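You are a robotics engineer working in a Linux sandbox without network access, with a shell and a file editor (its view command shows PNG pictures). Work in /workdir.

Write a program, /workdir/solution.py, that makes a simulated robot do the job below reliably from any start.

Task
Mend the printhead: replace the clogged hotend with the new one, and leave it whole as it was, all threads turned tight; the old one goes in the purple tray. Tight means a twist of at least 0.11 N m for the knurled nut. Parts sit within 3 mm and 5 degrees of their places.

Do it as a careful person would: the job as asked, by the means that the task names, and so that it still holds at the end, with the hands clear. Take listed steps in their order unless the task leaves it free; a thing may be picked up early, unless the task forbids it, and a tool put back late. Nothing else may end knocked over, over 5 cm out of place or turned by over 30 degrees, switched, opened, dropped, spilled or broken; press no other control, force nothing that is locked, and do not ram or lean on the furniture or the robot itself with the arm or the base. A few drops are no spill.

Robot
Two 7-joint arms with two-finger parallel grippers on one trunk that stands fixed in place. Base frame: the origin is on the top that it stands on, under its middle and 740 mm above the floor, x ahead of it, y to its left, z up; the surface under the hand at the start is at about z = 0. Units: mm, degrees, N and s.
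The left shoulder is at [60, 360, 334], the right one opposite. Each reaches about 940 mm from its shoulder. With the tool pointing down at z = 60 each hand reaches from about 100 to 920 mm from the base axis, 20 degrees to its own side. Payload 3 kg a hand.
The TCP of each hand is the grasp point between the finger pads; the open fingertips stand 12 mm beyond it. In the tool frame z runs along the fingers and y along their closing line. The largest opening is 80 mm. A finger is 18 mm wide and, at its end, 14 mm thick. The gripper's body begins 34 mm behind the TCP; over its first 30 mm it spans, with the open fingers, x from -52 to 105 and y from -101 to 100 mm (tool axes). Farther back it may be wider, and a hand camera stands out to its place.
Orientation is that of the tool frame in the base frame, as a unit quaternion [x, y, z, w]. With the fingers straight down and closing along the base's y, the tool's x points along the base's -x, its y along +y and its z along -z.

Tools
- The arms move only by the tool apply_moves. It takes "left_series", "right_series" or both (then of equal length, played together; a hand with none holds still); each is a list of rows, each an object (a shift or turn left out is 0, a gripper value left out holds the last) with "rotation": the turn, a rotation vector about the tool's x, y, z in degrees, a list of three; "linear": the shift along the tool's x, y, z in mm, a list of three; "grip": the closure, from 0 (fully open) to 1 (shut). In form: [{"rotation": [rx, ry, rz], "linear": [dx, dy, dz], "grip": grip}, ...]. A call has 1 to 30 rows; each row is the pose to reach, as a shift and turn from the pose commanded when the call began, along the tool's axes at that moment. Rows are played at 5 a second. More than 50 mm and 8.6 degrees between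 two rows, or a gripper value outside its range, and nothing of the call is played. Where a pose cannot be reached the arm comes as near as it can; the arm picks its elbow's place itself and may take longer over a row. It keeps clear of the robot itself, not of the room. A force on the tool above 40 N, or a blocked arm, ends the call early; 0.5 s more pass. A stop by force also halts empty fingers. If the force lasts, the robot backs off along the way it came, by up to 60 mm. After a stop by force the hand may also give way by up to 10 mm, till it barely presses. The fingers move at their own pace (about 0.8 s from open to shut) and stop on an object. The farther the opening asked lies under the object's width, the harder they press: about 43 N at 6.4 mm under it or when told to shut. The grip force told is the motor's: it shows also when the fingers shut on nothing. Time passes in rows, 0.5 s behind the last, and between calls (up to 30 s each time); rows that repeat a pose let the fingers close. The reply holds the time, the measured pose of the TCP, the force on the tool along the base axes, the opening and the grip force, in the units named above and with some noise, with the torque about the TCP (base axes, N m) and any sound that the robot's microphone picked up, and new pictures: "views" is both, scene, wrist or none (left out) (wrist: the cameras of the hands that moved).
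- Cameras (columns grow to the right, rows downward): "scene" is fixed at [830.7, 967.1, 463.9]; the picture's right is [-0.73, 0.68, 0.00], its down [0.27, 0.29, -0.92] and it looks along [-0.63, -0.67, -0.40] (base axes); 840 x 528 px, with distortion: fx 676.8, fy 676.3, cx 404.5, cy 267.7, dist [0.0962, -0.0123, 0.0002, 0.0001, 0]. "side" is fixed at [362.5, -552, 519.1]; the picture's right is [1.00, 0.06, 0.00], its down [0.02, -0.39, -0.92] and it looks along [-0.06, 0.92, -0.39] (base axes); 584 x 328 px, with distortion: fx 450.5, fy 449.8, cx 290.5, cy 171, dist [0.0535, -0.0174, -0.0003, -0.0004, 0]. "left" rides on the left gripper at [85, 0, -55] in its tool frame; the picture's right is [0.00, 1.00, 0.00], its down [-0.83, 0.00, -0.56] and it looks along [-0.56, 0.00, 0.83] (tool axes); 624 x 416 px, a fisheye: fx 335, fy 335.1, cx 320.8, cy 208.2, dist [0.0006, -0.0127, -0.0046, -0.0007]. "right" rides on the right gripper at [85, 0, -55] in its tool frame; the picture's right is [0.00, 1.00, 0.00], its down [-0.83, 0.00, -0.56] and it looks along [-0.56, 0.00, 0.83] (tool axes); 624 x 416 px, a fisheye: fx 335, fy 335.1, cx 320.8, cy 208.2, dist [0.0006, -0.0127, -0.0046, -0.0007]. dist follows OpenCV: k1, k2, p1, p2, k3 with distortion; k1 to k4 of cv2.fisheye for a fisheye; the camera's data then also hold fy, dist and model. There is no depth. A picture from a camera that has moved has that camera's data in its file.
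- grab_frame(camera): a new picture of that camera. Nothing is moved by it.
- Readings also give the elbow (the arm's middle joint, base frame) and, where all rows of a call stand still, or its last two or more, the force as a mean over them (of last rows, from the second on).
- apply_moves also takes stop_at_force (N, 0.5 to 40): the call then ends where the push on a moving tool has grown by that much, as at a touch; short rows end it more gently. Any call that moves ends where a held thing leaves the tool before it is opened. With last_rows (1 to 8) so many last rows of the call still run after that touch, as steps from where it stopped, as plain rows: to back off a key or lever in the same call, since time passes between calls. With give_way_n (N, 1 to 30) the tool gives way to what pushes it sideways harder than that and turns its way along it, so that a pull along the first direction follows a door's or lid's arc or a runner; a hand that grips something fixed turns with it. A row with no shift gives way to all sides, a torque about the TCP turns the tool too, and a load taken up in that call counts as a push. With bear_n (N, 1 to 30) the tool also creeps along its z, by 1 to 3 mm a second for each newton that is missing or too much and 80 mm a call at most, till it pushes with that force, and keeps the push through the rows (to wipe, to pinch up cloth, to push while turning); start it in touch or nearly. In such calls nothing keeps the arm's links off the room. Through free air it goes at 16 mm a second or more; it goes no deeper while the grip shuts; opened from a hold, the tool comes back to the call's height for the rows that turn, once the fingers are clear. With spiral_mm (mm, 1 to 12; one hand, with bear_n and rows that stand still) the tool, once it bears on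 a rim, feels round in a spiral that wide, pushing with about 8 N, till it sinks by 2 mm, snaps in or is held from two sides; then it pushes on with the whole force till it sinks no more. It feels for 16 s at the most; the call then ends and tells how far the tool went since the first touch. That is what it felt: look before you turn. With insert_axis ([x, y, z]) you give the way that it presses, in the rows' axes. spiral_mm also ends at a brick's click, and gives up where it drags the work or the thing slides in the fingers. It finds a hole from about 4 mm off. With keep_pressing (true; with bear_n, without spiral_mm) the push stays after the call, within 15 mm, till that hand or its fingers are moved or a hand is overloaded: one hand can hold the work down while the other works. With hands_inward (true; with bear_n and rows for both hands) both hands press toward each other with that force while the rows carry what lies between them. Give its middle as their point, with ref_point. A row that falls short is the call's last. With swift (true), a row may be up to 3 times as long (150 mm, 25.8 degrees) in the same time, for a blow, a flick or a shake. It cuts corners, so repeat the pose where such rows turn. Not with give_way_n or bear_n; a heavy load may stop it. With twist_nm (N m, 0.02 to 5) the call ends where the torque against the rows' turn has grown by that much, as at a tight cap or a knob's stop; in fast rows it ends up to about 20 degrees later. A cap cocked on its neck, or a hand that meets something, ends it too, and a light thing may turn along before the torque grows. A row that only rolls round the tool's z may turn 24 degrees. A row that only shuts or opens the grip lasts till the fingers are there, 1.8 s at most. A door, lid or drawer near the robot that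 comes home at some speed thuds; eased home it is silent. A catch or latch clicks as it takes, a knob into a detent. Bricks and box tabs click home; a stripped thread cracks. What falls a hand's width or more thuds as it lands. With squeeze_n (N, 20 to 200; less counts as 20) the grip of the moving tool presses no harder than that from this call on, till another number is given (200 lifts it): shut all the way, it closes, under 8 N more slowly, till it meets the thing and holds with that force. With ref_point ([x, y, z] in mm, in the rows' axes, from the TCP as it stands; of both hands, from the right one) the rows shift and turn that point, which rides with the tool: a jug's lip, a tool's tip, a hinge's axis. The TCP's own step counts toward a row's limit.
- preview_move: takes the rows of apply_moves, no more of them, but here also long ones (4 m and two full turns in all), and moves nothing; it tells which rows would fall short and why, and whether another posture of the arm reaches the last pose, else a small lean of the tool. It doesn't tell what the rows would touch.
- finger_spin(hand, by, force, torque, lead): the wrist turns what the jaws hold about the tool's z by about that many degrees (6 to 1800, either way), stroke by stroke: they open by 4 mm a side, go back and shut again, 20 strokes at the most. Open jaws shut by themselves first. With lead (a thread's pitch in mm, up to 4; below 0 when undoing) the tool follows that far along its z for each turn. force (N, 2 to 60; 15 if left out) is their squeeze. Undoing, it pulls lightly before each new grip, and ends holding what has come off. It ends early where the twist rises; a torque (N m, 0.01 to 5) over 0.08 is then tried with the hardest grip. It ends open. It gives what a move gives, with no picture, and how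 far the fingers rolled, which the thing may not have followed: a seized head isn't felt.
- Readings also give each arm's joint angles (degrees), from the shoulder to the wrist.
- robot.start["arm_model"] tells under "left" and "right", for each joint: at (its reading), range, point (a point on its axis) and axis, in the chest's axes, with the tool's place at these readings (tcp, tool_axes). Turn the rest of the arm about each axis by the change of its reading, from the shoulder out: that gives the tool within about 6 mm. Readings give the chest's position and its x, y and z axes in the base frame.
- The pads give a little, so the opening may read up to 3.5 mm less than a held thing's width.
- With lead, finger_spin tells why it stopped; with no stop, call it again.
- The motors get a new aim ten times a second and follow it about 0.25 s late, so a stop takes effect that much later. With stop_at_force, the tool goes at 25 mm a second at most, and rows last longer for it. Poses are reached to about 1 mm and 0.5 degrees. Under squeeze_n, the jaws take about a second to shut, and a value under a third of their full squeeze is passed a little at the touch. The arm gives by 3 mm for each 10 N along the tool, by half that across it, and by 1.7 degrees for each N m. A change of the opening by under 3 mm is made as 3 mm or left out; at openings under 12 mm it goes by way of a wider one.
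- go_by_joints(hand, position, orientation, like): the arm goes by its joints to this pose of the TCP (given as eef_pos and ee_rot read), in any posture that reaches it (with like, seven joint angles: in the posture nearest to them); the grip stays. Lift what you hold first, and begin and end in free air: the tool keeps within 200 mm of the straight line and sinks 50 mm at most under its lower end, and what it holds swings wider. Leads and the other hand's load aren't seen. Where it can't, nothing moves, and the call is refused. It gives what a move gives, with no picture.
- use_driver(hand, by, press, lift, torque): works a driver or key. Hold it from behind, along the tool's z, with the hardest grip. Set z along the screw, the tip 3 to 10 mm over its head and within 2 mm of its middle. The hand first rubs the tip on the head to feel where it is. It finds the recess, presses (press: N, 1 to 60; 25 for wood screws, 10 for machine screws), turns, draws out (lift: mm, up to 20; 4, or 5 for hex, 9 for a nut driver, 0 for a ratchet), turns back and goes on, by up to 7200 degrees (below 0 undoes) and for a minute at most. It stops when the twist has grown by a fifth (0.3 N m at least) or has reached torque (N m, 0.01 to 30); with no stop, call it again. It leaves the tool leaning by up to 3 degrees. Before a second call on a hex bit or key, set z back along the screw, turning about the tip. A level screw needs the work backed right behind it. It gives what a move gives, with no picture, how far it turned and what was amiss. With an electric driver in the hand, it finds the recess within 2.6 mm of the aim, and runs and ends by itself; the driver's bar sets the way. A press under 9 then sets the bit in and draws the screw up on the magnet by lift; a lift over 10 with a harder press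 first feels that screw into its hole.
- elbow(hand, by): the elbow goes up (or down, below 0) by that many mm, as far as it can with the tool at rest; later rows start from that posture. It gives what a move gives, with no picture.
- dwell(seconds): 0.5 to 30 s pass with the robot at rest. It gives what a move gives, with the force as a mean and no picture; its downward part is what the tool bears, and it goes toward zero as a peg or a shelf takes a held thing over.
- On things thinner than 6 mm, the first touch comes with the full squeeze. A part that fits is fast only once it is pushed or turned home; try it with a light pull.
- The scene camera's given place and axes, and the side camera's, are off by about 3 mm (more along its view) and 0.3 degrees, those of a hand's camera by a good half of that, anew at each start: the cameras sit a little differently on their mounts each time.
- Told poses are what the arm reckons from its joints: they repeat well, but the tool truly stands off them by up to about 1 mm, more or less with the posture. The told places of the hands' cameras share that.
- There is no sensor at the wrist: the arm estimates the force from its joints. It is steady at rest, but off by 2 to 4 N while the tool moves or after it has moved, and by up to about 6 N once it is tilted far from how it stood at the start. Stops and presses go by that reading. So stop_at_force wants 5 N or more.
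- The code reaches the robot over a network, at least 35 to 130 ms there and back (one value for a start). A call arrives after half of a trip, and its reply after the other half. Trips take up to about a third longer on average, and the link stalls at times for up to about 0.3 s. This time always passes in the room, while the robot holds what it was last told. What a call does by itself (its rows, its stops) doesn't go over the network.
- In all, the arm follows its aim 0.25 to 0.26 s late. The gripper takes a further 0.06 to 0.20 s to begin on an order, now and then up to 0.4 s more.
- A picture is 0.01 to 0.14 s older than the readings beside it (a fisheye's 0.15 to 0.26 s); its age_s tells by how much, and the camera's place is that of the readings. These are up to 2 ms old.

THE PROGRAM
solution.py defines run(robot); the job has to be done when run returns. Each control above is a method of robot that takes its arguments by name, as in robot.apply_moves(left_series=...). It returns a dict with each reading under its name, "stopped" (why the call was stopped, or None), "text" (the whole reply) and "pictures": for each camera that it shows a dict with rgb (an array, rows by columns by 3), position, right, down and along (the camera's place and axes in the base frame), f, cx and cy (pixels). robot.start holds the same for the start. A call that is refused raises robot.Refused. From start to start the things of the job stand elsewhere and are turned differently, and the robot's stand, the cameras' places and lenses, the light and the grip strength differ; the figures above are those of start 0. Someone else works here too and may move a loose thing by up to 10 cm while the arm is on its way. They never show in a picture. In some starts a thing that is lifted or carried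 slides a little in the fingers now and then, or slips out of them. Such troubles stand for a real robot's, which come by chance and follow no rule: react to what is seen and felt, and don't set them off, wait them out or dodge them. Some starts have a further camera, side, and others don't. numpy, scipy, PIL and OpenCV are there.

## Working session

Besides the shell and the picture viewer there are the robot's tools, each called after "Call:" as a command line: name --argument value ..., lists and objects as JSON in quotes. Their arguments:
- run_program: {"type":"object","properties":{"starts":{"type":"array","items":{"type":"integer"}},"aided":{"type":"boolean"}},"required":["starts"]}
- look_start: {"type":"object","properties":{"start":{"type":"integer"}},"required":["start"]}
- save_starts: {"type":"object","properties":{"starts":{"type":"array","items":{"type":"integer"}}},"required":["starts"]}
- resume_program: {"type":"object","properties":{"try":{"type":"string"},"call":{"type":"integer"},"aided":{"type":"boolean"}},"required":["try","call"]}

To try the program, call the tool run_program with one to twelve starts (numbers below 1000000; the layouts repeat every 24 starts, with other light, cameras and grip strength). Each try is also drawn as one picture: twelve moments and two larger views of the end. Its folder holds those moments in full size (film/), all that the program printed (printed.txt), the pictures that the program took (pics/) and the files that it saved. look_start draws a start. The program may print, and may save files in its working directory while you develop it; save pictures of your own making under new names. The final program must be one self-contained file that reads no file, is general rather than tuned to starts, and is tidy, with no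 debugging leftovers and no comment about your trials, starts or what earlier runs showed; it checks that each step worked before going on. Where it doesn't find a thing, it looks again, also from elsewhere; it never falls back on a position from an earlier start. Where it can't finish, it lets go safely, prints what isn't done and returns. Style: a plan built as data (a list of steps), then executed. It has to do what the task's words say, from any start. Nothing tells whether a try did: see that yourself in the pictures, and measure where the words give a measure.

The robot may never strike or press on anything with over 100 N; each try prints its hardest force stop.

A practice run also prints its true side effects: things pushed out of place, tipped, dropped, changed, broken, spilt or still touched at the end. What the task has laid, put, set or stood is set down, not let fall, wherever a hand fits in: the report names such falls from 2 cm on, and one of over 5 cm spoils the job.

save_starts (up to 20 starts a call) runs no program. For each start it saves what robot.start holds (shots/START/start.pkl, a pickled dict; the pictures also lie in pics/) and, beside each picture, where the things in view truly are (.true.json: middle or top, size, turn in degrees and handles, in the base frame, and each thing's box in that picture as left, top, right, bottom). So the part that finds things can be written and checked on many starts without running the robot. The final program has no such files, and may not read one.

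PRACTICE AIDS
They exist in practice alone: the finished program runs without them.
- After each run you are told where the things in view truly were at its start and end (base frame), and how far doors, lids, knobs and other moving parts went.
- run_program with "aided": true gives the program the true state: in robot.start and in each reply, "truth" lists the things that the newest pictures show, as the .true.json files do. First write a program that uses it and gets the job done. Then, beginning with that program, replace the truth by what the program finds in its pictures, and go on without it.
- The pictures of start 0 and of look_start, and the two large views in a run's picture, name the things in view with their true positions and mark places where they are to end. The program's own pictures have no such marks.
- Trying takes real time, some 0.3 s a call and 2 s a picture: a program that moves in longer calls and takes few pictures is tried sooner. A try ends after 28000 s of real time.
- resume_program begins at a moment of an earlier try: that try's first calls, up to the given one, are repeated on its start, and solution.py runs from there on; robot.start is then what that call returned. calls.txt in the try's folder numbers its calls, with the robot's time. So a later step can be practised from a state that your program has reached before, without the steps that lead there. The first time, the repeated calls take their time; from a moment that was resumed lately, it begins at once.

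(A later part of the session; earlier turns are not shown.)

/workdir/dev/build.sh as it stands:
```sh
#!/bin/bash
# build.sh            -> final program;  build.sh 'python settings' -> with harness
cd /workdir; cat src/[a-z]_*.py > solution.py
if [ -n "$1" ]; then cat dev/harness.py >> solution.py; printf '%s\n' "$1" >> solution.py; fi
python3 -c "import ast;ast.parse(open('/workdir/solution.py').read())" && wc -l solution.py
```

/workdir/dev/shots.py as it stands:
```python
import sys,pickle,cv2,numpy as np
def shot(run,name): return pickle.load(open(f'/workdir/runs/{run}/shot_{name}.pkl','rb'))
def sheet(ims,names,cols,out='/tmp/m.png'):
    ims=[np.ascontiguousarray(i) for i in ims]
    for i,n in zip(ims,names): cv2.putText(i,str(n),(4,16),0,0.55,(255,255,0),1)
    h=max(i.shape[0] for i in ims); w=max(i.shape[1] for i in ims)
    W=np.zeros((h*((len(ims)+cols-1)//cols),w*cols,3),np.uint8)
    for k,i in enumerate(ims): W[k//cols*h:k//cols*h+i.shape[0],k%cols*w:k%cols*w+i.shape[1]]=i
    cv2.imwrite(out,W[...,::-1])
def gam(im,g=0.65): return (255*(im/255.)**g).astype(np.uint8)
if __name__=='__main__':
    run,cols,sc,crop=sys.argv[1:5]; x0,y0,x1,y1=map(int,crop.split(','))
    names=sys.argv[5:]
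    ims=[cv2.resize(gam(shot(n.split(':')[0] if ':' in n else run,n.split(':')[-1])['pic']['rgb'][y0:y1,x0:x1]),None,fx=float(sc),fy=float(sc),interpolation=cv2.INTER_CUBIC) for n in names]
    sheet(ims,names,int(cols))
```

```bash
cd /workdir; cat src/a_geometry.py src/b_shapes.py src/c_things.py
```

```text
"""Replace the clogged hotend of a printhead and put the head together again.

Units are mm, degrees and N. A pose is a 4 x 4 matrix in the base frame. Each thing has its own
frame, with the origin under its middle; on the head, +y points from the nozzle to the motor.
"""
import itertools
import re
from collections import namedtuple

import cv2
import numpy as np
from numpy.linalg import inv, norm
from scipy import ndimage
from scipy.spatial.transform import Rotation


class Trouble(Exception):
    """A step has not worked."""


# ------------------------------------------------------------------------------------ geometry

UP = np.array([0., 0., 1.])


def pose(x=0., y=0., z=0., rx=0., ry=0., rz=0.):
    """A shift and a rotation vector as a matrix."""
    matrix = np.eye(4)
    matrix[:3, :3] = Rotation.from_rotvec([rx, ry, rz], degrees=True).as_matrix()
    matrix[:3, 3] = x, y, z
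    return matrix


def raised(matrix, by):
    return pose(z=by) @ matrix


def motion(start, end):
    """The shift and the rotation vector from one pose to another, in the axes of the first."""
    step = inv(start) @ end
    return np.r_[step[:3, 3], Rotation.from_matrix(step[:3, :3]).as_rotvec(degrees=True)]


def line(start, end, step):
    """Poses along the straight way, at most `step` mm and 8 degrees apart."""
    way = motion(start, end)
    count = int(max(norm(way[:3]) / step, norm(way[3:]) / 8)) + 1
    return [start @ pose(*way * (k + 1) / count) for k in range(count)]


def carry(matrix, points):
    return np.asarray(points, float) @ matrix[:3, :3].T + matrix[:3, 3]


def unit(vectors):
    return vectors / (norm(vectors, axis=-1, keepdims=True) + 1e-12)


def dot(a, b):
    return (a * b).sum(-1)


def circle(degrees):
    return np.stack([np.cos(np.radians(degrees)), np.sin(np.radians(degrees))], -1)


def yaw_of(matrix):
    return np.degrees(np.arctan2(-matrix[0, 1], matrix[1, 1]))


def wrap(degrees, period=360.):
    return (degrees + period / 2) % period - period / 2


def level(matrix, z):
    """The pose with the same place and heading that stands upright at height `z`."""
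    return pose(*matrix[:2, 3], z, rz=yaw_of(matrix))


# -------------------------------------------------------------------------------------- shapes

def beyond(a, b):
    """Signed distance from a square edge, given those from its two faces."""
    return np.sqrt(np.maximum(a, 0) ** 2 + np.maximum(b, 0) ** 2) + np.minimum(np.maximum(a, b), 0)


class Solid:
    """A prism with rounded corners, so a box or a cylinder, that stands on the z axis of `frame`.

    `edges` names those of its edges that show well in a picture: t(op), b(ottom) and s(ides).
    """

    def __init__(self, colour, half_x, half_y, corner, bottom, top, frame, edges):
        self.colour, self.frame, self.edges = colour, frame, edges
        self.core, self.corner = np.array([half_x, half_y]) - corner, corner
        self.bottom, self.top = bottom, top
        outward = circle(np.arange(2.5, 360, 5))
        self.rim = np.sign(outward) * self.core + corner * outward

    def placed(self, frame):
        return Solid(self.colour, *(self.core + self.corner), self.corner, self.bottom, self.top,
                     frame @ self.frame, self.edges)

    def distance(self, points):
        """Signed distance of points from the surface."""
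        x, y, z = np.moveaxis((points - self.frame[:3, 3]) @ self.frame[:3, :3], -1, 0)
        side = beyond(np.abs(x) - self.core[0], np.abs(y) - self.core[1]) - self.corner
        return beyond(side, np.maximum(self.bottom - z, z - self.top))

    def slabs(self):
        """Pairs of parallel planes, just under the surface: normal, low and high offset."""
        outward = circle(np.arange(0, 180, 22.5))
        reach = np.abs(outward) @ self.core + .98 * self.corner - .2
        normals = np.r_[np.c_[outward, 0 * reach], [UP]] @ self.frame[:3, :3].T
        shift = normals @ self.frame[:3, 3]
        return np.c_[normals, np.r_[-reach, self.bottom + .2] + shift, np.r_[reach, self.top - .2] + shift]

    def end_edges(self):
        """Points on the two end faces' outlines, each with its direction."""
        loop = np.r_[self.rim, self.rim[:1]]
        run = np.r_[0, np.cumsum(norm(np.diff(loop, axis=0), axis=1))]
        count = 2 * int(np.clip(run[-1] / 5.5, 8, 32))
        at = (np.arange(count) + .25) / count * run[-1]
        points = np.c_[np.interp(at, run, loop[:, 0]), np.interp(at, run, loop[:, 1])]
        along = np.c_[unit(np.diff(loop, axis=0))[np.searchsorted(run, at) - 1], 0 * at]
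        return [np.c_[carry(self.frame, np.c_[points, z + 0 * at]), along @ self.frame[:3, :3].T]
                for key, z in (('t', self.top), ('b', self.bottom)) if key in self.edges]

    def side_edges(self, eye):
        """Points on the two lines where the side wall ends as seen from `eye`."""
        eye = carry(inv(self.frame), eye)[:2]
        rays = self.rim - eye
        bearing = np.arctan2(rays @ [eye[1], -eye[0]], -rays @ eye)
        count = int(np.clip((self.top - self.bottom) / 3, 1, 8))
        heights = self.bottom + (np.arange(count) + .5) / count * (self.top - self.bottom)
        points = [[*self.rim[k], z] for k in (bearing.argmin(), bearing.argmax()) for z in heights]
        return np.c_[carry(self.frame, points), np.tile(self.frame[:3, 2], (len(points), 1))]


def box(colour, half_x, y0, y1, bottom, top, x=0., corner=0., edges='tbs'):
    return Solid(colour, half_x, (y1 - y0) / 2, corner, bottom, top, pose(x, (y0 + y1) / 2), edges)


def post(colour, radius, bottom, top, x=0., y=0., edges='tbs'):
    return Solid(colour, radius, radius, radius, bottom, top, pose(x, y), edges)


def ring(radius, z, x=0., y=0., colour=None):
    """The rim of a hole or of a flat mark."""
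    return post(colour, radius, z - .41, z, x, y, 't')


def barrel(colour, radius, y0, y1, edges='tbs'):
    """A cylinder on the axis of a hotend."""
    return Solid(colour, radius, radius, radius, y0, y1, pose(z=11, rx=-90), edges)


class Shape:
    """Solids that belong together, and further lines that are drawn on them."""

    def __init__(self, solids, lines=np.zeros((0, 6))):
        self.solids, self.lines = solids, lines
        self.slabs = np.array([solid.slabs() for solid in solids if solid.top - solid.bottom > .5])
        self.fixed_edges = np.vstack([lines] + [edge for solid in solids for edge in solid.end_edges()])

    def joined(self, other, frame):
        lines = np.c_[carry(frame, other.lines[:, :3]), other.lines[:, 3:] @ frame[:3, :3].T]
        return Shape(self.solids + [solid.placed(frame) for solid in other.solids], np.r_[self.lines, lines])

    def distance(self, points):
        return np.min([solid.distance(points) for solid in self.solids if solid.top - solid.bottom > .5], 0)

    def hides(self, points, eye):
        normals = self.slabs[..., :3]
        start, slope = normals @ points.T, normals @ (eye - points).T + 1e-9
        low, high = (self.slabs[..., 3:4] - start) / slope, (self.slabs[..., 4:] - start) / slope
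        enter, leave = np.minimum(low, high).max(1), np.maximum(low, high).min(1)
        return (np.maximum(enter, 0) < np.minimum(leave, 1)).any(0)

    def edges(self, eye):
        """The edge points that are seen from `eye`, each with its direction."""
        edges = np.vstack([self.fixed_edges] + [s.side_edges(eye) for s in self.solids if 's' in s.edges])
        return edges[~self.hides(edges[:, :3], eye)]


# -------------------------------------------------------------------------------------- things

STUDS = ((-20, 20), (20, -20))
STUD_TOP = 101
PITCH = .7
THREAD = 4.3  # how far a nut rises till it is free


def polyline(corners, count):
    corners = np.array(corners, float)
    return np.array([[*(a + share * (b - a)), *unit(b - a)]
                     for a, b in zip(corners, corners[1:]) for share in (np.arange(count) + .5) / count])


def carriage_shape():
    solids = [box('dark', 57.7, -53.7, 101.7, 0, 13, corner=8.5, edges='tb'),
              box('green', 30.5, -32, 92, 24, 31, edges=''),
              box('green', 26, -32, -14, 31, 45, edges=''), box('green', 26, 14, 26, 31, 45, edges=''),
              box('pale', 21, 45, 87, 31, 66, corner=5.3, edges='t'), ring(8.87, 66, y=66), ring(5.5, 66, y=66)]
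    solids += [ring(2.57, 67, x, 66 + y) for x in (-15.46, 15.46) for y in (-15.46, 15.46)]
    return Shape(solids + [post(None, 2, 45, STUD_TOP, x, y, '') for x, y in STUDS])


def plate_shape(colour, half, height, rings=(), lines=np.zeros((0, 6))):
    holes = [ring(2.28, height, x, y) for x in (-20, 20) for y in (-20, 20)]
    return Shape([box(colour, half, -half, half, 0, height, corner=3.1), *holes, *rings], lines)


def honeycomb():
    cells = [8.59 * np.array([a + b / 2, .866 * b]) for a in range(-2, 3) for b in range(-2, 3) if abs(a + b) < 3]
    return np.array([[*(cell + 3.25 * n), 7.9, -n[1], n[0], 0] for cell in cells for n in circle(np.arange(0, 360, 60))])


def bridge_shape(colour, front, gap, arch, horns=()):
    """A bar on two legs, with a hole through each leg."""
    solids = [box(colour, 26, front, 6, arch, 13.7, edges='ts'), ring(2.39, 13.7, -20), ring(2.39, 13.7, 20)]
    solids += [box(colour, (26 - gap) / 2, front, 6, 0, arch, x=side * (26 + gap) / 2, edges='bs') for side in (-1, 1)]
    lines = [polyline([(-gap, y, arch), (gap, y, arch)], 6) for y in (front, 6)]
    lines += [polyline([(side * x, y, 10.8) for x, y in horns], 2) for side in (-1, 1) if horns]
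    return Shape(solids, np.vstack(lines))


def hotend_shape(colour):
    return Shape([box(colour, 9.3, -27.5, -16.3, 1, 21.6, corner=.8), barrel('steel', 10.7, -12.2, 12.85),
                  barrel('steel', 7.75, 14, 17.8, 'ts'), barrel('steel', 5, 17.8, 23.8, ''),
                  barrel('steel', 7.8, 23.8, 27.8)])


class Thing:
    """A thing of the job, and where it is known to be: on the table, on the head or in a hand.

    `bulk` are solids that enclose it, `period` is the turn after which it looks the same, `width`
    what the fingers close on, `grip` the y and z of the TCP when they do, `seat` its pose on the head.
    """

    def __init__(self, name, shape, bulk, period=360, width=0., grip=(0., 14.), seat=None):
        self.name, self.shape, self.bulk, self.period = name, shape, Shape(bulk), period
        self.width, self.grip, self.seat = width, grip, seat
        self.radius = max(norm(carry(s.frame, np.c_[s.rim, 0 * s.rim[:, 0]]), axis=1).max() for s in bulk)
        self.holder = self.offset = None
        self.lost = True

    @property
    def place(self):
        return self.holder.place @ self.offset if self.holder else self.offset

    def put(self, place, holder=None):
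        self.holder, self.offset, self.lost = holder, inv(holder.place) @ place if holder else place, False

    def grasp(self, turn=0., lean=0., side=0.):
        """The tool's pose in the thing's frame; at turn 0 the camera is on its +y side."""
        pads = pose(0, self.grip[0], self.grip[1] - 10, rz=turn - 90)
        return pads @ pose(rx=side) @ pose(ry=180 + lean) @ pose(z=-10)

    def distance(self, points):
        return self.bulk.distance(carry(inv(self.place), points))


def make_things():
    nut = Shape([post('brass', 8.65, 3, 11.85), post(None, 5, 0, 3, edges=''), ring(2.15, 11.85)])
    duct = bridge_shape('orange', -16, 11.7, 11.6, ((25.5, -16), (15.7, -23.8), (7.3, -23.8), (11.7, -16)))
    shroud = plate_shape('green', 26.45, 9.5, [ring(19, 9.5, colour='wood')])
    fan = plate_shape('black', 24.85, 14.65, [ring(23.5, 14.65), ring(9.1, 14.6, colour='brass')])
    hotend = [box(None, 11, -35, 28, 0, 22)], 360, 22, (0, 21.5), pose(0, .4, 34)
    things = [
        Thing('carriage', carriage_shape(),
              [box(None, 58, -54, 102, 0, 13), box(None, 31, -45, 92, 0, 67), box(None, 29, -29, 29, 0, 104)]),
        Thing('tray', Shape([box('purple', 70, -55, 55, 0, 27, corner=12, edges='t')]),
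              [box(None, 70, -55, 55, 0, 28, corner=12)], 180),
        Thing('new hotend', hotend_shape('red'), *hotend),
        Thing('old hotend', hotend_shape('black'), *hotend),
        Thing('clamp', bridge_shape('blue', -6, 9, 8.25), [box(None, 26, -6, 6, 0, 14)], 180, 52, (0, 17.5),
              pose(0, 20, 45)),
        Thing('duct', duct, [box(None, 26, -24, 6, 0, 14)], 360, 52, (-3, 17.5), pose(0, -20, 45)),
        Thing('shroud', shroud, [box(None, 27, -27, 27, 0, 10)], 90, 53, seat=pose(z=59)),
        Thing('fan', fan, [box(None, 25, -25, 25, 0, 15)], 90, 50, seat=pose(z=69)),
        Thing('grille', plate_shape('pale', 25, 7.9, lines=honeycomb()), [box(None, 25, -25, 25, 0, 8)], 180, 50,
              seat=pose(z=84)),
        Thing('rear nut', nut, [post(None, 9, 0, 12)], 0, 18, seat=pose(*STUDS[0], 92)),
        Thing('front nut', nut, [post(None, 9, 0, 12)], 0, 18, seat=pose(*STUDS[1], 92)),
    ]
    return {thing.name: thing for thing in things}
```

```bash
cd /workdir; cat dev/x1.py; cat dev/g1.py; wc -l runs/016_start*/probe.txt; head -c 5000 runs/016_start4/probe.txt
```

```text
STOP = 0
def EXTRA(job):
    R = job.robot.r; L, A = job.arms; OUT = open('probe.txt', 'w'); part = int(os.getcwd().split('start')[-1]) // 24 % 4
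    def out(*a): builtins.print(*a, file=OUT, flush=True)
    job.travel(L, L.rest); job.travel(A, A.rest)
    def plain(arm, T, near=None):
        Q = postures(arm.hand, T, 2.)
        if not len(Q): return None
        return Q[(strain(Q) if near is None else np.abs(Q - near).max(1)).argmin()]
    def probe(arm, tag, tool_at, r0, r1, like=None):
        q0 = plain(arm, tool_at(r0, 155), like)
        if q0 is None: return out(tag, 'no start')
        try:
            for q in legs(arm.hand, [arm.joints, q0]):
                if not arm.swing(q): return out(tag, 'start refused', q.round())
        except Trouble as e: return out(tag, 'trouble', e)
        res = []
        for z in (155, 106, 60, 21):
            rs = np.linspace(r0, r1, 27); tools = [tool_at(r0, z)] + [tool_at(r, z) for r in rs[1:]]
            text = R.preview_move(**{arm.hand + '_series': arm.rows([(t, None) for t in tools])})['text']
            m = re.search(r'fall short\D*(\d+)[^(]*\(([^)]*)\)', text)
            res.append((z, round(rs[max(int(m[1]) - 2, 0)]), m[2][:70]) if m else (z, 'all'))
        got = None
        for r in np.arange(r1, r0, 8):
            q = plain(arm, tool_at(r, 155), q0)
            if q is None or np.abs(q - q0).max() > 60: continue
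            try:
                if arm.swing(q): got = r, arm.joints.round().tolist(); break
            except Trouble as e: got = r, str(e); break
            pickle.dump((tag, arm.hand, q, 0), open('data.pkl', 'ab'))
        if got: pickle.dump((tag, arm.hand, arm.joints, 1), open('data.pkl', 'ab'))
        out(tag, 'joints', got, 'rows', res)
        try: arm.swing(q0)
        except Trouble: pass
    def maker(b, turn, lean=0): return lambda r, z: pose(60, 360, z, rz=b) @ pose(r, rz=turn) @ pose(ry=180 + lean)
    if part < 2:
        job.travel(A, outlook('right', -60, 560, 400))
        for b in ((-80, -50), (-25, 0))[part]:
            for turn in (180, 135, 90, 45, 0, -45, -90, -135): probe(A, (b, turn), maker(b, turn), 280, 90)
    else:
        job.travel(L, outlook('left', 20, 480, 400))
        for turn in (180, 135, 90, 45, 0, -45, -90, -135):
            if part == 2: probe(L, ('normal', turn), maker(20, turn), 400, 220)
        if part == 3:
            L.swing(np.array([-20, 0, 0, 90, 0, 60, -20.])); L.swing(np.array([-40, 0, 20, 100, 150, -10, -20.]))
            for turn in (180, 135, 90, 45, 0, -45, -90, -135): probe(L, ('flip', turn), maker(20, turn), 262, 130, np.array([-95, 14, 72, 148, 153, -29, -45 + wrap(turn - 135)]))
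from lib import *
import re
ST=stand(); mast=Shape(ST.solids[:3]); cols={'left':Shape(ST.solids[6:]),'right':Shape(ST.solids[3:6])}
OTH={'left':'right','right':'left'}
def cats(h,Q,w,qo):
    t,b=skeleton(h,Q); hb=hand_balls(w); hs=np.tile(hb,(len(Q),1,1)); hs[...,:3]=hb[:,:3]@t[:,:3,:3].swapaxes(1,2)+t[:,None,:3,3]
    ob=skeleton(OTH[h],qo[None])[1][0]; f=lambda S,B:(S.distance(B[...,:3])-B[...,3]).min()
    a=b[:,3:]
    return np.array([f(mast,hs),f(mast,a),f(cols[OTH[h]],hs),f(cols[OTH[h]],a),ball_gaps(hs,ob).min(),ball_gaps(a,ob).min(),f(cols[h],hs),f(cols[h],a),ball_gaps(np.concatenate([hs,b[:,-2:]],1),b[:,:3]).min()])
def events(run):
    q={'left':None,'right':None}; w={'left':80,'right':80}; last='left'
    L=open(run+'/log.txt').read().split('\n')
    for i,l in enumerate(L):
        m=re.match(r'\s*(\d+) +[\d.]+ +\d+\+ ?\d+s ([lr]) (\S+) .* w ([\d.]+) [\d.]+ \[([-\d ]+)\]',l)
        if m:
            h={'l':'left','r':'right'}[m[2]]; new=np.array(m[5].split(),float)
            if q[h] is not None and q[OTH[h]] is not None: yield ('swing' if m[3].startswith('swing') else 'rows'),h,q[h],new,w[h],q[OTH[h]]
            q[h]=new; w[h]=float(m[4]); last=h
        elif 'REFUSED' in l:
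            new=np.array(re.search(r'\[(.*?)\]',l)[1].split(),float)
            h=min(q,key=lambda h:-np.abs(q[h]-outlook(h,140,490,490)).max()) if np.abs(q[last]-outlook(last,140,490,490)).max()>15 else OTH[last]
            yield 'REF',h,q[h],new,w[h],q[OTH[h]]
if __name__=='__main__':
  print('mastH mastA ocolH ocolA othH othA colH colA own')
  for run in sorted(sum([glob.glob('/workdir/runs/'+a) for a in sys.argv[1:]],[])):
    seen=set(); ok=[]
    for k,h,a,b,w,qo in events(run):
        c=cats(h,np.linspace(a,b,30),w,qo); e=cats(h,b[None],w,qo); key=(k,tuple(b))
        if k=='REF' and key not in seen: print(run[-3:],k,h[0],b.astype(int),skeleton(h,b[None])[0][0,:3,3].round(),'end',np.minimum(e,99).round().astype(int),'path',np.minimum(c,99).round().astype(int))
        seen.add(key)
        if k=='swing': ok.append(np.r_[e,c])
    print(run[-3:],'accepted min',np.min(ok,0).round().astype(int))
   16 runs/016_start28/probe.txt
   16 runs/016_start4/probe.txt
    8 runs/016_start52/probe.txt
    8 runs/016_start76/probe.txt
   48 total
(-80, 180) joints (np.int64(154), [89.0, 18.0, -1.0, 123.0, 1.0, 39.0, -13.0]) rows [(155, 148, 'row 20: the arm would meet the other arm; short by 5.0 mm and 0.0 degr'), (106, 156, "row 19: the arm would meet the robot's body; short by 6.0 mm and 0.0 d"), (60, 156, "row 19: the arm would meet the robot's body; short by 7.0 mm and 0.0 d"), (21, 156, "row 19: the arm would meet the robot's body; short by 7.0 mm and 0.0 d")]
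(-80, 135) joints (np.int64(186), [86.0, 14.0, 0.0, 130.0, -0.0, 37.0, 32.0]) rows [(155, 178, 'row 16: the arm would meet the other arm; short by 8.0 mm and 0.0 degr'), (106, 163, "row 18: the arm would meet the robot's body; short by 7.0 mm and 0.0 d"), (60, 170, "row 17: the arm would meet the robot's body; short by 4.0 mm and 0.0 d"), (21, 170, "row 17: the arm would meet the robot's body; short by 4.0 mm and 0.0 d")]
(-80, 90) joints (np.int64(194), [99.0, 13.0, -13.0, 131.0, 5.0, 36.0, 73.0]) rows [(155, 192, 'row 14: the arm would meet the other arm; short by 6.0 mm and 0.0 degr'), (106, 207, "row 12: the arm would meet the robot's body; short by 5.0 mm and 0.0 d"), (60, 207, "row 12: the arm would meet the robot's body; short by 7.0 mm and 0.0 d"), (21, 207, "row 12: the arm would meet the robot's body; short by 8.0 mm and 0.0 d")]
(-80, 45) start refused [ -8. -23.  96. 145.  39.  39.  91.]
(-80, 0) joints (np.int64(202), [20.0, 29.0, 66.0, 130.0, -39.0, 44.0, -167.0]) rows [(155, 200, 'row 13: the arm would meet the other arm; short by 6.0 mm and 0.0 degr'), (106, 185, 'row 15: the arm would meet the other arm; short by 7.0 mm and 0.0 degr'), (60, 214, "row 11: the arm would meet the robot's body; short by 6.0 mm and 0.0 d"), (21, 214, "row 11: the arm would meet the robot's body; short by 6.0 mm and 0.0 d")]
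(-80, -45) joints (np.int64(194), [84.0, 13.0, 2.0, 131.0, -1.0, 36.0, -148.0]) rows [(155, 192, 'row 14: the arm would meet the other arm; short by 6.0 mm and 0.0 degr'), (106, 170, 'row 17: the arm would meet the other arm; short by 5.0 mm and 0.0 degr'), (60, 170, "row 17: the arm would meet the robot's body; short by 8.0 mm and 0.0 d"), (21, 178, "row 16: the arm would meet the robot's body; short by 5.0 mm and 0.0 d")]
(-80, -90) joints (np.int64(194), [95.0, 13.0, -9.0, 131.0, 4.0, 36.0, -106.0]) rows [(155, 192, 'row 14: the arm would meet the other arm; short by 5.0 mm and 0.0 degr'), (106, 207, "row 12: the arm would meet the robot's body; short by 5.0 mm and 0.0 d"), (60, 207, "row 12: the arm would meet the robot's body; short by 5.0 mm and 0.0 d"), (21, 207, "row 12: the arm would meet the robot's body; short by 5.0 mm and 0.0 d")]
(-80, -135) joints (np.int64(154), [86.0, 18.0, 2.0, 123.0, -1.0, 39.0, -57.0]) rows [(155, 148, 'row 20: the arm would meet the other arm; short by 6.0 mm and 0.0 degr'), (106, 170, "row 17: the arm would meet the robot's body; short by 6.0 mm and 0.0 d"), (60, 178, "row 16: the arm would meet the robot's body; short by 5.0 mm and 0.0 d"), (21, 178, "row 16: the arm would meet the robot's body; short by 8.0 mm and 0.0 d")]
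(-50, 180) joints (np.int64(138), [84.0, 25.0, -2.0, 112.0, 1.0, 43.0, -49.0]) rows [(155, 134, 'row 22: the arm would meet the other arm; short by 4.0 mm and 0.0 degr'), (106, 156, "row 19: the arm would meet the robot's body; short by 8.0 mm and 0.0 d"), (60, 156, "row 19: the arm would meet the robot's body; short by 9.0 mm and 0.0 d"), (21, 156, "row 19: the arm would meet the robot's body; short by 9.0 mm and 0.0 d")]
(-50, 135) joints (np.int64(154), [80.0, 24.0, 1.0, 114.0, -0.0, 43.0, -4.0]) rows [(155, 156, 'row 19: the arm would meet the other arm; short by 4.0 mm and 0.0 degr'), (106, 170, "row 17: the arm would meet the robot's body; short by 4.0 mm and 0.0 d"), (60, 170, "row 17: the arm would meet the robot's body; short by 5.0 mm and 0.0 d"), (21, 170, "row 17: the arm would meet the robot's body; short by 5.0 mm and 0.0 d")]
(-50, 90) joints (np.int64(178), [77.0, 22.0, 2.0, 117.0, -1.0, 41.0, 40.0]) rows [(155, 178, 'row 16: the arm would meet the other arm; short by 8.0 mm and 0.0 degr'), (106, 207, "row 12: the arm would meet the robot's body; short by 5.0 mm and 0.0 d"), (60, 207, "row 12: the arm would meet the robot's body; short by 9.0 mm and 0.0 d"), (21, 207, "row 12: the arm would meet the robot's body; short by 9.0 mm and 0.0 d")]
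(-50, 45) joints (np.int64(154), [81.0, 24.0, -1.0, 114.0, 0.0, 42.0, 85.0]) rows [(155, 148, 'row 20: the arm would meet the other arm; short by 8.0 mm and 0.0 degr'), (106, 163, "row 18: the arm would meet the robot's body; short by 10.0 mm and 0.0 "), (60, 170, "row 17: the arm would meet the robot's body; short by 5.0 mm and 0.0 d"), (21, 170, "row 17: the arm would meet the robot's body; short by 5.0 mm and 0.0 d")]
(-50, 0) joints (np.int64(186), [130.0, 34.0, -54.0, 116.0, 38.0, 48.0, 104.0]) rows [(155, 185, 'row 15: the arm would meet the other arm; short by 8.0 mm and 0.0 degr'), (106, 185, 'row 15: the arm would meet the other arm; short by 5.0 mm and
```

```bash
cd /workdir; cat dev/mock.py dev/lib.py dev/all.sh; cat dev/p3.py
```

```text
from r3 import *
import traceback, builtins
NAMES=('left0','right0','right1','right2','left1','left2')
class Refused(Exception): pass
def leaflet_gap(Ls,balls):
    out=np.inf
    for L in Ls:
        p=carry(inv(L),balls[...,:3]); a=np.array([-96,0.]); b=np.array([50,265.]); q=p[...,1:]
        def seg(a,b):
            t=np.clip((q-a)@(b-a)/((b-a)@(b-a)),0,1); return norm(q-a-t[...,None]*(b-a),axis=-1)
        d=np.minimum(seg(a,b),seg(np.array([96,0.]),b)); d=np.hypot(d,np.maximum(np.abs(p[...,0])-210,0))
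        out=np.minimum(out,(d-balls[...,3]).min())
    return out
class Mock:
    Refused=Refused
    def __init__(s,l,seed=0,move=0,slip=0):
        s.l=l; s.rng=np.random.default_rng(seed); s.move=move; s.slip=slip; s.L=leaflets(l)
        st=pickle.load(open(f'/workdir/shots/{l}/start.pkl','rb')); s.q={h:np.array(st[h+'_joint angles'],float) for h in MIRROR}
        s.T={h:skeleton(h,s.q[h][None])[0][0] for h in MIRROR}; s.w={h:80. for h in MIRROR}; s.held={h:None for h in MIRROR}
        s.th=make_things(); H,N,R=things_true(l); s.P={n:H@t.seat for n,t in s.th.items() if t.seat is not None}; s.P.update({'carriage':H,'new hotend':N,'tray':R})
        s.home=dict(s.q); s.clock=0; s.calls=0; s.pics=0; s.gap=np.inf; s.gapat=None; s.wound={'front nut':0,'rear nut':0}; s.start=s.reply(); s.swings=0; s.strokes=0; s.step=''
    def reply(s,stopped=None,text=''):
        r={'stopped':stopped,'text':text,'clock':s.clock}
        for h in MIRROR:
            r.update({h+'_eef_pos':s.T[h][:3,3].tolist(),h+'_ee_rot':Rotation.from_matrix(s.T[h][:3,:3]).as_quat().tolist(),h+'_joint angles':s.q[h].tolist(),h+'_grip_width':s.w[h],h+'_grip_force':20. if s.held[h] else 0.,h+'_contact_force':[0,0,0],h+'_moment':[0,0,0]})
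        return r
    def solve(s,h,T,q,lim=40):
        q0=q; q=q.copy(); Wt=np.array([1,1,1,4,4,4.])
        for it in range(14):
            Ts=skeleton(h,q+np.r_[np.zeros((1,7)),np.eye(7)*.01])[0]; S=inv(Ts[0])@np.r_[Ts[1:],T[None]]
            M=np.c_[S[:,:3,3],Rotation.from_matrix(S[:,:3,:3]).as_rotvec(degrees=True)]*Wt; J=M[:7].T/.01; e=M[7]
            if it>1 and norm(e)<.02: break
            pull=np.clip((s.home[h]-q)*[0,0,.5,0,0,0,0],-6,6) if it==0 else np.zeros(7)
            w=np.ones(7)
            for _ in range(3):
                Jw=J*w; d=w*(pull+Jw.T@np.linalg.solve(Jw@Jw.T+.01*np.eye(6),e-Jw@pull)); out=(q+d<LOWEST)|(q+d>HIGHEST)
                if not out.any(): break
                w[out]*=.02
            q=np.clip(q+d*min(1,15/(np.abs(d).max()+1e-9)),LOWEST,HIGHEST)
        return q if norm(e)<1 and np.abs(q-q0).max()<lim else None
    def check(s,h,Q):
        t,b=skeleton(h,Q); hb=hand_balls(s.w[h]); hs=np.tile(hb,(len(Q),1,1)); hs[...,:3]=hb[:,:3]@t[:,:3,:3].swapaxes(1,2)+t[:,None,:3,3]
        g=leaflet_gap(s.L,np.concatenate([hs,b[:,3:]],1))
        if g<s.gap: s.gap=g; s.gapat=s.step
    def tools(s,k): (key,rows),=[(a,b) for a,b in k.items() if a.endswith('series')]; h=key[:-7]; return h,rows,[s.T[h]@pose(*r['linear'],*r['rotation']) for r in rows]
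    def preview_move(s,**k):
        h,rows,Ts=s.tools(k); q=s.q[h]
        for i,T in enumerate(Ts):
            q=s.solve(h,T,q)
            if q is None and '-v' in sys.argv: builtins.print('      preview short',h,s.q[h].round(),s.T[h][:3,3],'->',T[:3,3],Ts[-1][:3,3],[f.name for f in traceback.extract_stack()[-6:-1]])
            if q is None: return {'text':'hand would fall short: row %d'%(i+1)}
        return {'text':'every row is in reach'}
    def carry(s,h):
        if s.held[h]: s.P[s.held[h][0]]=s.T[h]@s.held[h][1]
    def onhead(s,P): return norm((inv(s.P['carriage'])@P)[:2,3])<45
    def drop(s,h):
        n=s.held[h][0]; s.held[h]=None; P=s.P[n]; t=s.th[n]
        if s.onhead(P):
            m=motion(s.P['carriage']@t.seat,P); assert norm(m[:2])<1.5,(n,m)
            s.P[n]=s.P['carriage']@raised(t.seat,0 if t.period else min(s.wound[n],THREAD))
        else: s.P[n]=level(P,0)
    def apply_moves(s,stop_at_force=None,**k):
        h,rows,Ts=s.tools(k); assert 1<=len(rows)<=30; s.calls+=1; s.clock+=.5
        for r,T in zip(rows,Ts):
            m=motion(s.T[h],T); assert norm(m[:3])<=50 and (norm(m[3:])<=8.6 or norm(m[3:5])<.01 and abs(m[5])<=24.001),m
            s.clock+=.2; q=s.solve(h,T,s.q[h])
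            if q is None:
                if '-v' in sys.argv: builtins.print('      short',h,s.q[h].round(),s.T[h][:3,3],'->',T[:3,3],m,[f.name for f in traceback.extract_stack()[-6:-1]])
                return s.reply()
            if s.held[h] and s.held[h][0] in s.wound and s.onhead(s.P[s.held[h][0]]) and s.P[s.held[h][0]][2,3]<98:
                n=s.held[h][0]; s.wound[n]=np.clip(s.wound[n]-m[5]*PITCH/360,0,THREAD+.01)
                if s.wound[n]<THREAD and m[2]<-1 and stop_at_force: return s.reply('force',"row's line")
            if stop_at_force and s.onhead(T) and T[2,3]<(67.5 if norm((inv(s.P['carriage'])@T)[:2,3])>10 else 60) and m[2]>0: return s.reply('force',"row's line")
            s.T[h],s.q[h]=T,q; s.carry(h); s.check(h,q[None])
            if s.move and T[2,3]<100 and norm((T-s.P['new hotend'])[:2,3])<20:
                s.move=0
                for _ in range(99):
                    P=pose(*circle(s.rng.uniform(0,360))*s.rng.uniform(50,100))@s.P['new hotend']@pose(rz=s.rng.uniform(-30,30))
                    if all(s.th[n].bulk.distance(carry(inv(s.P[n]),P[:3,3]+5*UP))>s.th['new hotend'].radius+12 for n in s.P if n!='new hotend') and stand().distance(P[:3,3]+5*UP)>60 and leaflet_gap(s.L,np.r_[P[:3,3],60][None])>0 and s.job.planner.room.bare_radius(P[None,:3,3])>20: s.P['new hotend']=P; break
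            if 'grip' in r:
                w=80*(1-r['grip']); assert 0<=w<=80
                if s.held[h] and w>s.th[s.held[h][0]].width: s.drop(h)
                if not s.held[h]:
                    c=[(norm((s.P[n]@t.grasp()-T)[:3,3]),n) for n,t in s.th.items() if t.width>w and s.w[h]>t.width]
                    if c and min(c)[0]<(12 if 'hot' in min(c)[1] else 7):
                        n=min(c)[1]; t=s.th[n]; P=s.P[n]; ax=T[:3,1]; yaw=np.degrees(np.arctan2(ax[1],ax[0]))
                        P=P@pose(rz=wrap(yaw-yaw_of(P),180)); s.held[h]=n,inv(T)@P; s.w[h]=t.width-1; s.strokes+=not t.period
                    else: s.w[h]=w
        return s.reply()
    def go_by_joints(s,hand,position,orientation,like):
        like=np.array(like); T=skeleton(hand,like[None])[0][0]; s.calls+=1; s.swings+=1; s.clock+=.7+np.abs(like-s.q[hand]).max()/43
        s.check(hand,np.linspace(s.q[hand],like,40)); s.T[hand],s.q[hand]=T,like; s.home[hand]=like; s.carry(hand)
        if s.held[hand] and s.slip and not s.onhead(T) and s.rng.random()<s.slip and s.job.planner.room.bare_radius(T[None,:3,3])>40:
            n=s.held[hand][0]; s.drop(hand); s.P[n]=pose(*s.rng.normal(0,8,2))@s.P[n]@pose(rz=s.rng.normal(0,20)); return s.reply('lost','lost')
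        return s.reply()
    def finger_spin(s,hand,**k): s.clock+=20; return s.reply(None,'rose to the torque')
    def grab_frame(s,camera):
        s.pics+=1
        for n in NAMES:
            sh=SHOTS.setdefault((s.l,n),None) or SHOTS.__setitem__((s.l,n),shot(runof(s.l),n)) or SHOTS[s.l,n]
            if n.startswith(camera) and norm(sh['p']-s.T[camera][:3,3])<3: return {'pictures':{camera:sh['pic']}}
        C=(s.T[camera]@CAMERA)[:3,:3]; return {'pictures':{camera:dict(sh['pic'],rgb=sh['pic']['rgb'],right=C[:,0],down=C[:,1],along=C[:,2],fake=True)}}
SHOTS={}
real_sightings=Eyes.sightings
def m_match(self,view,thing,guess,spans,slack,shape=None):
    P=W.P[thing.name]; per=thing.period
    P=P@pose(rz=(lambda d: d-wrap(d,per) if per else d)(yaw_of(guess)-yaw_of(P))) if abs(P[2,2])>.99 else P
    m=np.abs(motion(guess,P)); ok=(m[:3]<np.array(spans[:3])+2.5+np.array([0,0,3])).all() and m[5]<spans[5]+3 and view.shows(carry(P,[[0,0,20 if thing.radius<50 else 60]])).all()|(thing.radius>60)|bool(thing.holder)
    return (.8,P@pose(*W.rng.normal(0,.15,2))) if ok else (.1,guess)
def m_sightings(self,views,thing,middle,span):
    if not views[-1].picture.get('fake'): return real_sightings(self,views,thing,middle,span)
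    P=W.P[thing.name]; px=[v.project(P[None,:3,3])[0] for v in views]
    return [pose(*W.rng.normal(0,1,2))@P@pose(rz=W.rng.normal(0,3))] if any(10<u<614 and 10<v<287 for u,v in px) and np.abs(P[:2,3]-middle[:2]).max()<span else []
def m_cal(self,arm,views,places): self.head.put(W.P['carriage']); arm.doubt=.5
Eyes.match,Eyes.sightings,Eyes.calibrate=m_match,m_sightings,m_cal
def trial(l,verbose=False,**k):
    global W
    W=Mock(l,**k); job=W.job=Job(W); out=[]; t0=time.time(); notes=[]
    import lib
    lib.print=lambda *a: notes.append(' '.join(map(str,a)))
    ok=True; tm=[]
    for step in PLAN:
        W.step=step[2]; t=time.time(); c=W.clock; sw=W.swings
        try: ok=perform(job,*step)
        except Exception: notes.append(traceback.format_exc()[-700:]); ok=False
        tm.append(time.time()-t)
        if verbose:
            th=job.things[step[1]]; builtins.print('  %-40s %.1fs cpu %.0f sim %d swings'%(step[2],tm[-1],W.clock-c,W.swings-sw),th.place[:3,3] if th.offset is not None else '',*[(a.hand[0],a.joints.round().astype(int).tolist()) for a in job.arms if np.abs(a.joints-a.rest).max()>40])
        if not ok: break
    del lib.print
    print(l,'OK ' if ok else 'FAIL '+step[2],[a.hand for a in job.team],'sim %.0f calls %d swings %d pics %d strokes %d cpu %.0f max %.0f leaflet %.0f (%s)'%(W.clock,W.calls,W.swings,W.pics,W.strokes,time.time()-t0,max(tm),W.gap,W.gapat))
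    for n in dict.fromkeys(notes): print('     ',n[:900],'x%d'%notes.count(n))
    return job
if __name__=='__main__':
    kw={a.split('=')[0]:float(a.split('=')[1]) if '.' in a else int(a.split('=')[1]) for a in sys.argv[1:] if '=' in a}
    for l in [int(a) for a in sys.argv[1:] if a.isdigit()] or range(24): trial(l,'-v' in sys.argv,**kw)
import sys,glob,pickle,os,time; sys.path.insert(0,'/workdir/dev')
from shots import shot,sheet,gam
for _f in sorted(glob.glob('/workdir/src/[a-z]_*.py')): exec(compile(open(_f).read(),_f,'exec'))
np.set_printoptions(precision=2,suppress=True,linewidth=200)
OFF = {'head carriage': 24, 'neck clamp': 0, 'cooling duct': -9, 'clogged hotend': -3.5, 'new hotend': -3.5}
def tpose(s,name,k=0):
    c=[t for t in s['truth'] if t['name']==name][k]
    ctr=c.get('centre') or c['top']; z=c['foot_top_z'][0] if 'foot_top_z' in c else 0
    return pose(ctr[0],ctr[1],z,rz=c['yaw'])@pose(0,-OFF.get(name,0),0)
def view(s,mount=None): return View(s['pic'],s['p'],s['w'],CAMERA if mount is None else mount)
def draw(v,shape,place,sc=3,pad=25,size=None):
    px,n,_=sight(v,shape,place,[0]); off=np.arange(-2,2.1,.5); c=v.contrast(px,n,off); k=c.argmax(1)
    x0,y0=np.maximum(px.min(0)-pad,0).astype(int); x1,y1=np.minimum(px.max(0)+pad,[624,416]).astype(int)
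    if size: sc=min(size/(x1-x0),size/(y1-y0))
    im=cv2.resize(gam(v.picture['rgb'][y0:y1,x0:x1]),None,fx=sc,fy=sc,interpolation=cv2.INTER_CUBIC)
    for (u,w),kk,cc in zip(px,k,c.max(1)):
        cv2.circle(im,(int(((u-x0+.5)*sc-.5)*8),int(((w-y0+.5)*sc-.5)*8)),11,(0,0,255) if cc<4.5 else (0,255,0) if abs(off[kk])<.6 else (255,0,0),-1,cv2.LINE_AA,3)
    return im
#!/bin/bash
# usage: all.sh "layouts A" "layouts B" [opts]
cd /workdir/dev; A=$1; B=$2; shift 2
export OMP_NUM_THREADS=1 OPENBLAS_NUM_THREADS=1
python3 -u mock.py $A "$@" > /tmp/a.txt 2>&1 &
python3 -u mock.py $B "$@" > /tmp/b.txt 2>&1; wait; cat /tmp/a.txt /tmp/b.txt
from mock import *
import mock
for l in map(int,sys.argv[1:]):
    W=mock.W=Mock(l); job=W.job=Job(W); job.look_round(None); t=job.things['new hotend']; t.put(W.P['new hotend']); job.head.put(W.P['carriage']); H=t.place
    out=[]; t0=time.time(); why={}
    for arm in job.arms:
      for turn in (0,180):
        for lean in range(-70,71,10):
          for skew in range(-60,61,20):
            for side in (0,-15,15):
              tool=H@pose(rz=skew)@pose(0,0,11,ry=side)@pose(0,0,-11)@t.grasp(turn,lean); r=job.reach(arm,t,tool)
              if r.joints is not None: out.append((round(r.cost,1),arm.hand,turn,lean,skew,side,r.joints.round().astype(int).tolist()))
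    print(l,len(out),time.time()-t0)
    for o in sorted(out,key=lambda o:o[0]+abs(o[3])/10+abs(o[4])/10+abs(o[5])/10)[:25]: print('    ',*o)
```

```bash
cd /workdir; dev/build.sh 'STOP = 99'
```

```text
1697 solution.py
```

Call:
run_program --starts '[148,145,149,164]' --aided true

```text
start 148: the program ran to its end; ended at 815 s after 486 calls; force stops 0; side effects: none; picture: runs/017_start148/film.png
truly, at the start (base frame, mm): head carriage middle [551.0, -374.0, 51.0], turned 118.0 degrees; new hotend middle [669.0, -227.0, 11.0], turned -63.0 degrees; neck clamp middle [555.0, -372.0, 52.0], turned 118.0 degrees; cooling duct middle [598.0, -349.0, 52.0], turned 118.0 degrees; fan shroud middle [572.0, -363.0, 64.0], turned 118.0 degrees; head fan middle [572.0, -363.0, 76.0], turned 118.0 degrees; fan grille middle [572.0, -363.0, 88.0], turned 118.0 degrees; knurled nut middle [564.0, -390.0, 98.0], turned 118.0 degrees; knurled nut middle [581.0, -336.0, 98.0], turned 118.0 degrees; clogged hotend middle [576.0, -361.0, 45.0], turned 118.0 degrees; purple tray top [378.0, -81.0, 4.0], turned 132.0 degrees; leaflet middle [360.0, -526.0, 133.0], turned 142.0 degrees; purple tray middle [378.0, -81.0, 14.0], turned 132.0 degrees
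truly, at the end (base frame, mm): head carriage middle [552.0, -375.0, 51.0], turned 117.0 degrees; new hotend middle [577.0, -363.0, 45.0], turned 117.0 degrees; neck clamp middle [556.0, -374.0, 52.0], turned 117.0 degrees; cooling duct middle [600.0, -351.0, 52.0], turned 117.0 degrees; fan shroud middle [574.0, -365.0, 64.0], turned 117.0 degrees; head fan middle [574.0, -365.0, 76.0], turned 117.0 degrees; fan grille middle [573.0, -365.0, 88.0], turned 117.0 degrees; knurled nut middle [565.0, -391.0, 98.0], turned -161.0 degrees; knurled nut middle [583.0, -337.0, 98.0], turned -179.0 degrees; clogged hotend middle [375.0, -80.0, 15.0], turned -141.0 degrees; purple tray top [378.0, -81.0, 4.0], turned 132.0 degrees
finished, real 4474 s, clock 815

start 145: the program ran to its end; ended at 802 s after 510 calls; force stops 0; side effects: none; picture: runs/017_start145/film.png
truly, at the start (base frame, mm): head carriage middle [565.0, -240.0, 51.0], turned 113.0 degrees; new hotend middle [436.0, -85.0, 11.0], turned -92.0 degrees; neck clamp middle [569.0, -239.0, 52.0], turned 113.0 degrees; cooling duct middle [614.0, -220.0, 52.0], turned 113.0 degrees; fan shroud middle [588.0, -231.0, 64.0], turned 113.0 degrees; head fan middle [588.0, -231.0, 76.0], turned 113.0 degrees; fan grille middle [588.0, -231.0, 88.0], turned 113.0 degrees; knurled nut middle [577.0, -257.0, 98.0], turned 113.0 degrees; knurled nut middle [598.0, -205.0, 98.0], turned 113.0 degrees; clogged hotend middle [591.0, -230.0, 45.0], turned 113.0 degrees; purple tray top [336.0, 39.0, 4.0], turned -146.0 degrees; leaflet middle [365.0, -383.0, 133.0], turned 131.0 degrees; purple tray middle [336.0, 39.0, 14.0], turned -146.0 degrees
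truly, at the end (base frame, mm): head carriage middle [566.0, -240.0, 51.0], turned 113.0 degrees; new hotend middle [591.0, -230.0, 45.0], turned 113.0 degrees; neck clamp middle [569.0, -239.0, 52.0], turned 113.0 degrees; cooling duct middle [615.0, -220.0, 52.0], turned 113.0 degrees; fan shroud middle [588.0, -231.0, 64.0], turned 113.0 degrees; head fan middle [587.0, -231.0, 76.0], turned 113.0 degrees; fan grille middle [587.0, -231.0, 88.0], turned 113.0 degrees; knurled nut middle [656.0, -359.0, 6.0], turned 20.0 degrees; knurled nut middle [564.0, -87.0, 6.0], turned -84.0 degrees; clogged hotend middle [339.0, 41.0, 15.0], turned 119.0 degrees; purple tray top [336.0, 39.0, 4.0], turned -146.0 degrees; leaflet middle [365.0, -383.0, 133.0], turned 131.0 degrees; purple tray middle [336.0, 39.0, 14.0], turned -146.0 degrees
Trying to turn the rear nut tight: the fingers have not got the rear nut
Trying to turn the rear nut tight: the fingers have not got the rear nut
Trying to turn the rear nut tight: the fingers have not got the rear nut
Trying to turn the rear nut tight: the fingers have not got the rear nut
Trying to turn the rear nut tight: the fingers have not got the rear nut
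Trying to turn the rear nut tight: the fingers have not got the rear nut
FAILED at 16 turn the rear nut tight

start 149: the program ran to its end; ended at 902 s after 520 calls; force stops 0; side effects: none; picture: runs/017_start149/film.png
truly, at the start (base frame, mm): head carriage middle [468.0, -165.0, 51.0], turned -162.0 degrees; new hotend middle [379.0, 40.0, 11.0], turned 178.0 degrees; neck clamp middle [467.0, -161.0, 52.0], turned -162.0 degrees; cooling duct middle [452.0, -115.0, 52.0], turned -162.0 degrees; fan shroud middle [461.0, -142.0, 64.0], turned -162.0 degrees; head fan middle [461.0, -142.0, 76.0], turned -162.0 degrees; fan grille middle [461.0, -142.0, 88.0], turned -162.0 degrees; knurled nut middle [486.0, -155.0, 98.0], turned -162.0 degrees; knurled nut middle [435.0, -130.0, 98.0], turned -162.0 degrees; clogged hotend middle [460.0, -139.0, 45.0], turned -162.0 degrees; purple tray top [237.0, -11.0, 4.0], turned 132.0 degrees; leaflet middle [368.0, -399.0, 133.0], turned 138.0 degrees; purple tray middle [237.0, -11.0, 14.0], turned 132.0 degrees
truly, at the end (base frame, mm): head carriage middle [469.0, -164.0, 51.0], turned -162.0 degrees; new hotend middle [460.0, -139.0, 45.0], turned -163.0 degrees; neck clamp middle [468.0, -161.0, 52.0], turned -163.0 degrees; cooling duct middle [452.0, -115.0, 52.0], turned -162.0 degrees; fan shroud middle [461.0, -142.0, 64.0], turned -162.0 degrees; head fan middle [461.0, -142.0, 76.0], turned -162.0 degrees; fan grille middle [461.0, -142.0, 88.0], turned -162.0 degrees; knurled nut middle [486.0, -154.0, 98.0], turned -167.0 degrees; knurled nut middle [436.0, -129.0, 98.0], turned -79.0 degrees; clogged hotend middle [242.0, -10.0, 15.0], turned 100.0 degrees;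 purple tray top [237.0, -11.0, 4.0], turned 132.0 degrees
finished, real 4466 s, clock 902

start 164: the program ran to its end; ended at 410 s after 217 calls; force stops 0; side effects: none; picture: runs/017_start164/film.png
truly, at the start (base frame, mm): head carriage middle [178.0, -92.0, 51.0], turned 163.0 degrees; new hotend middle [263.0, 321.0, 11.0], turned 56.0 degrees; neck clamp middle [179.0, -88.0, 52.0], turned 163.0 degrees; cooling duct middle [194.0, -41.0, 52.0], turned 163.0 degrees; fan shroud middle [185.0, -69.0, 64.0], turned 163.0 degrees; head fan middle [185.0, -69.0, 76.0], turned 163.0 degrees; fan grille middle [185.0, -69.0, 88.0], turned 163.0 degrees; knurled nut middle [198.0, -94.0, 98.0], turned 163.0 degrees; knurled nut middle [172.0, -44.0, 98.0], turned 163.0 degrees; clogged hotend middle [186.0, -65.0, 45.0], turned 163.0 degrees; purple tray top [147.0, 180.0, 4.0], turned 115.0 degrees
truly, at the end (base frame, mm): head carriage middle [178.0, -92.0, 51.0], turned 163.0 degrees; new hotend middle [263.0, 321.0, 11.0], turned 56.0 degrees; neck clamp middle [179.0, -88.0, 52.0], turned 163.0 degrees; cooling duct middle [194.0, -41.0, 52.0], turned 163.0 degrees; fan shroud middle [185.0, -69.0, 64.0], turned 163.0 degrees; head fan middle [185.0, -69.0, 76.0], turned 163.0 degrees; fan grille middle [185.0, -69.0, 88.0], turned 163.0 degrees; knurled nut middle [198.0, -94.0, 98.0], turned 163.0 degrees; knurled nut middle [172.0, -44.0, 98.0], turned 163.0 degrees; clogged hotend middle [186.0, -65.0, 45.0], turned 163.0 degrees; purple tray top [147.0, 180.0, 4.0], turned 115.0 degrees
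Trying to measure the head: the carriage is not where it was
Trying to measure the head: the carriage is nowhere to be seen
Trying to measure the head: the carriage is not where it was
Trying to measure the head: the carriage is nowhere to be seen
Trying to measure the head: the carriage is not where it was
Trying to measure the head: the carriage is nowhere to be seen
FAILED at 1 measure the head
```

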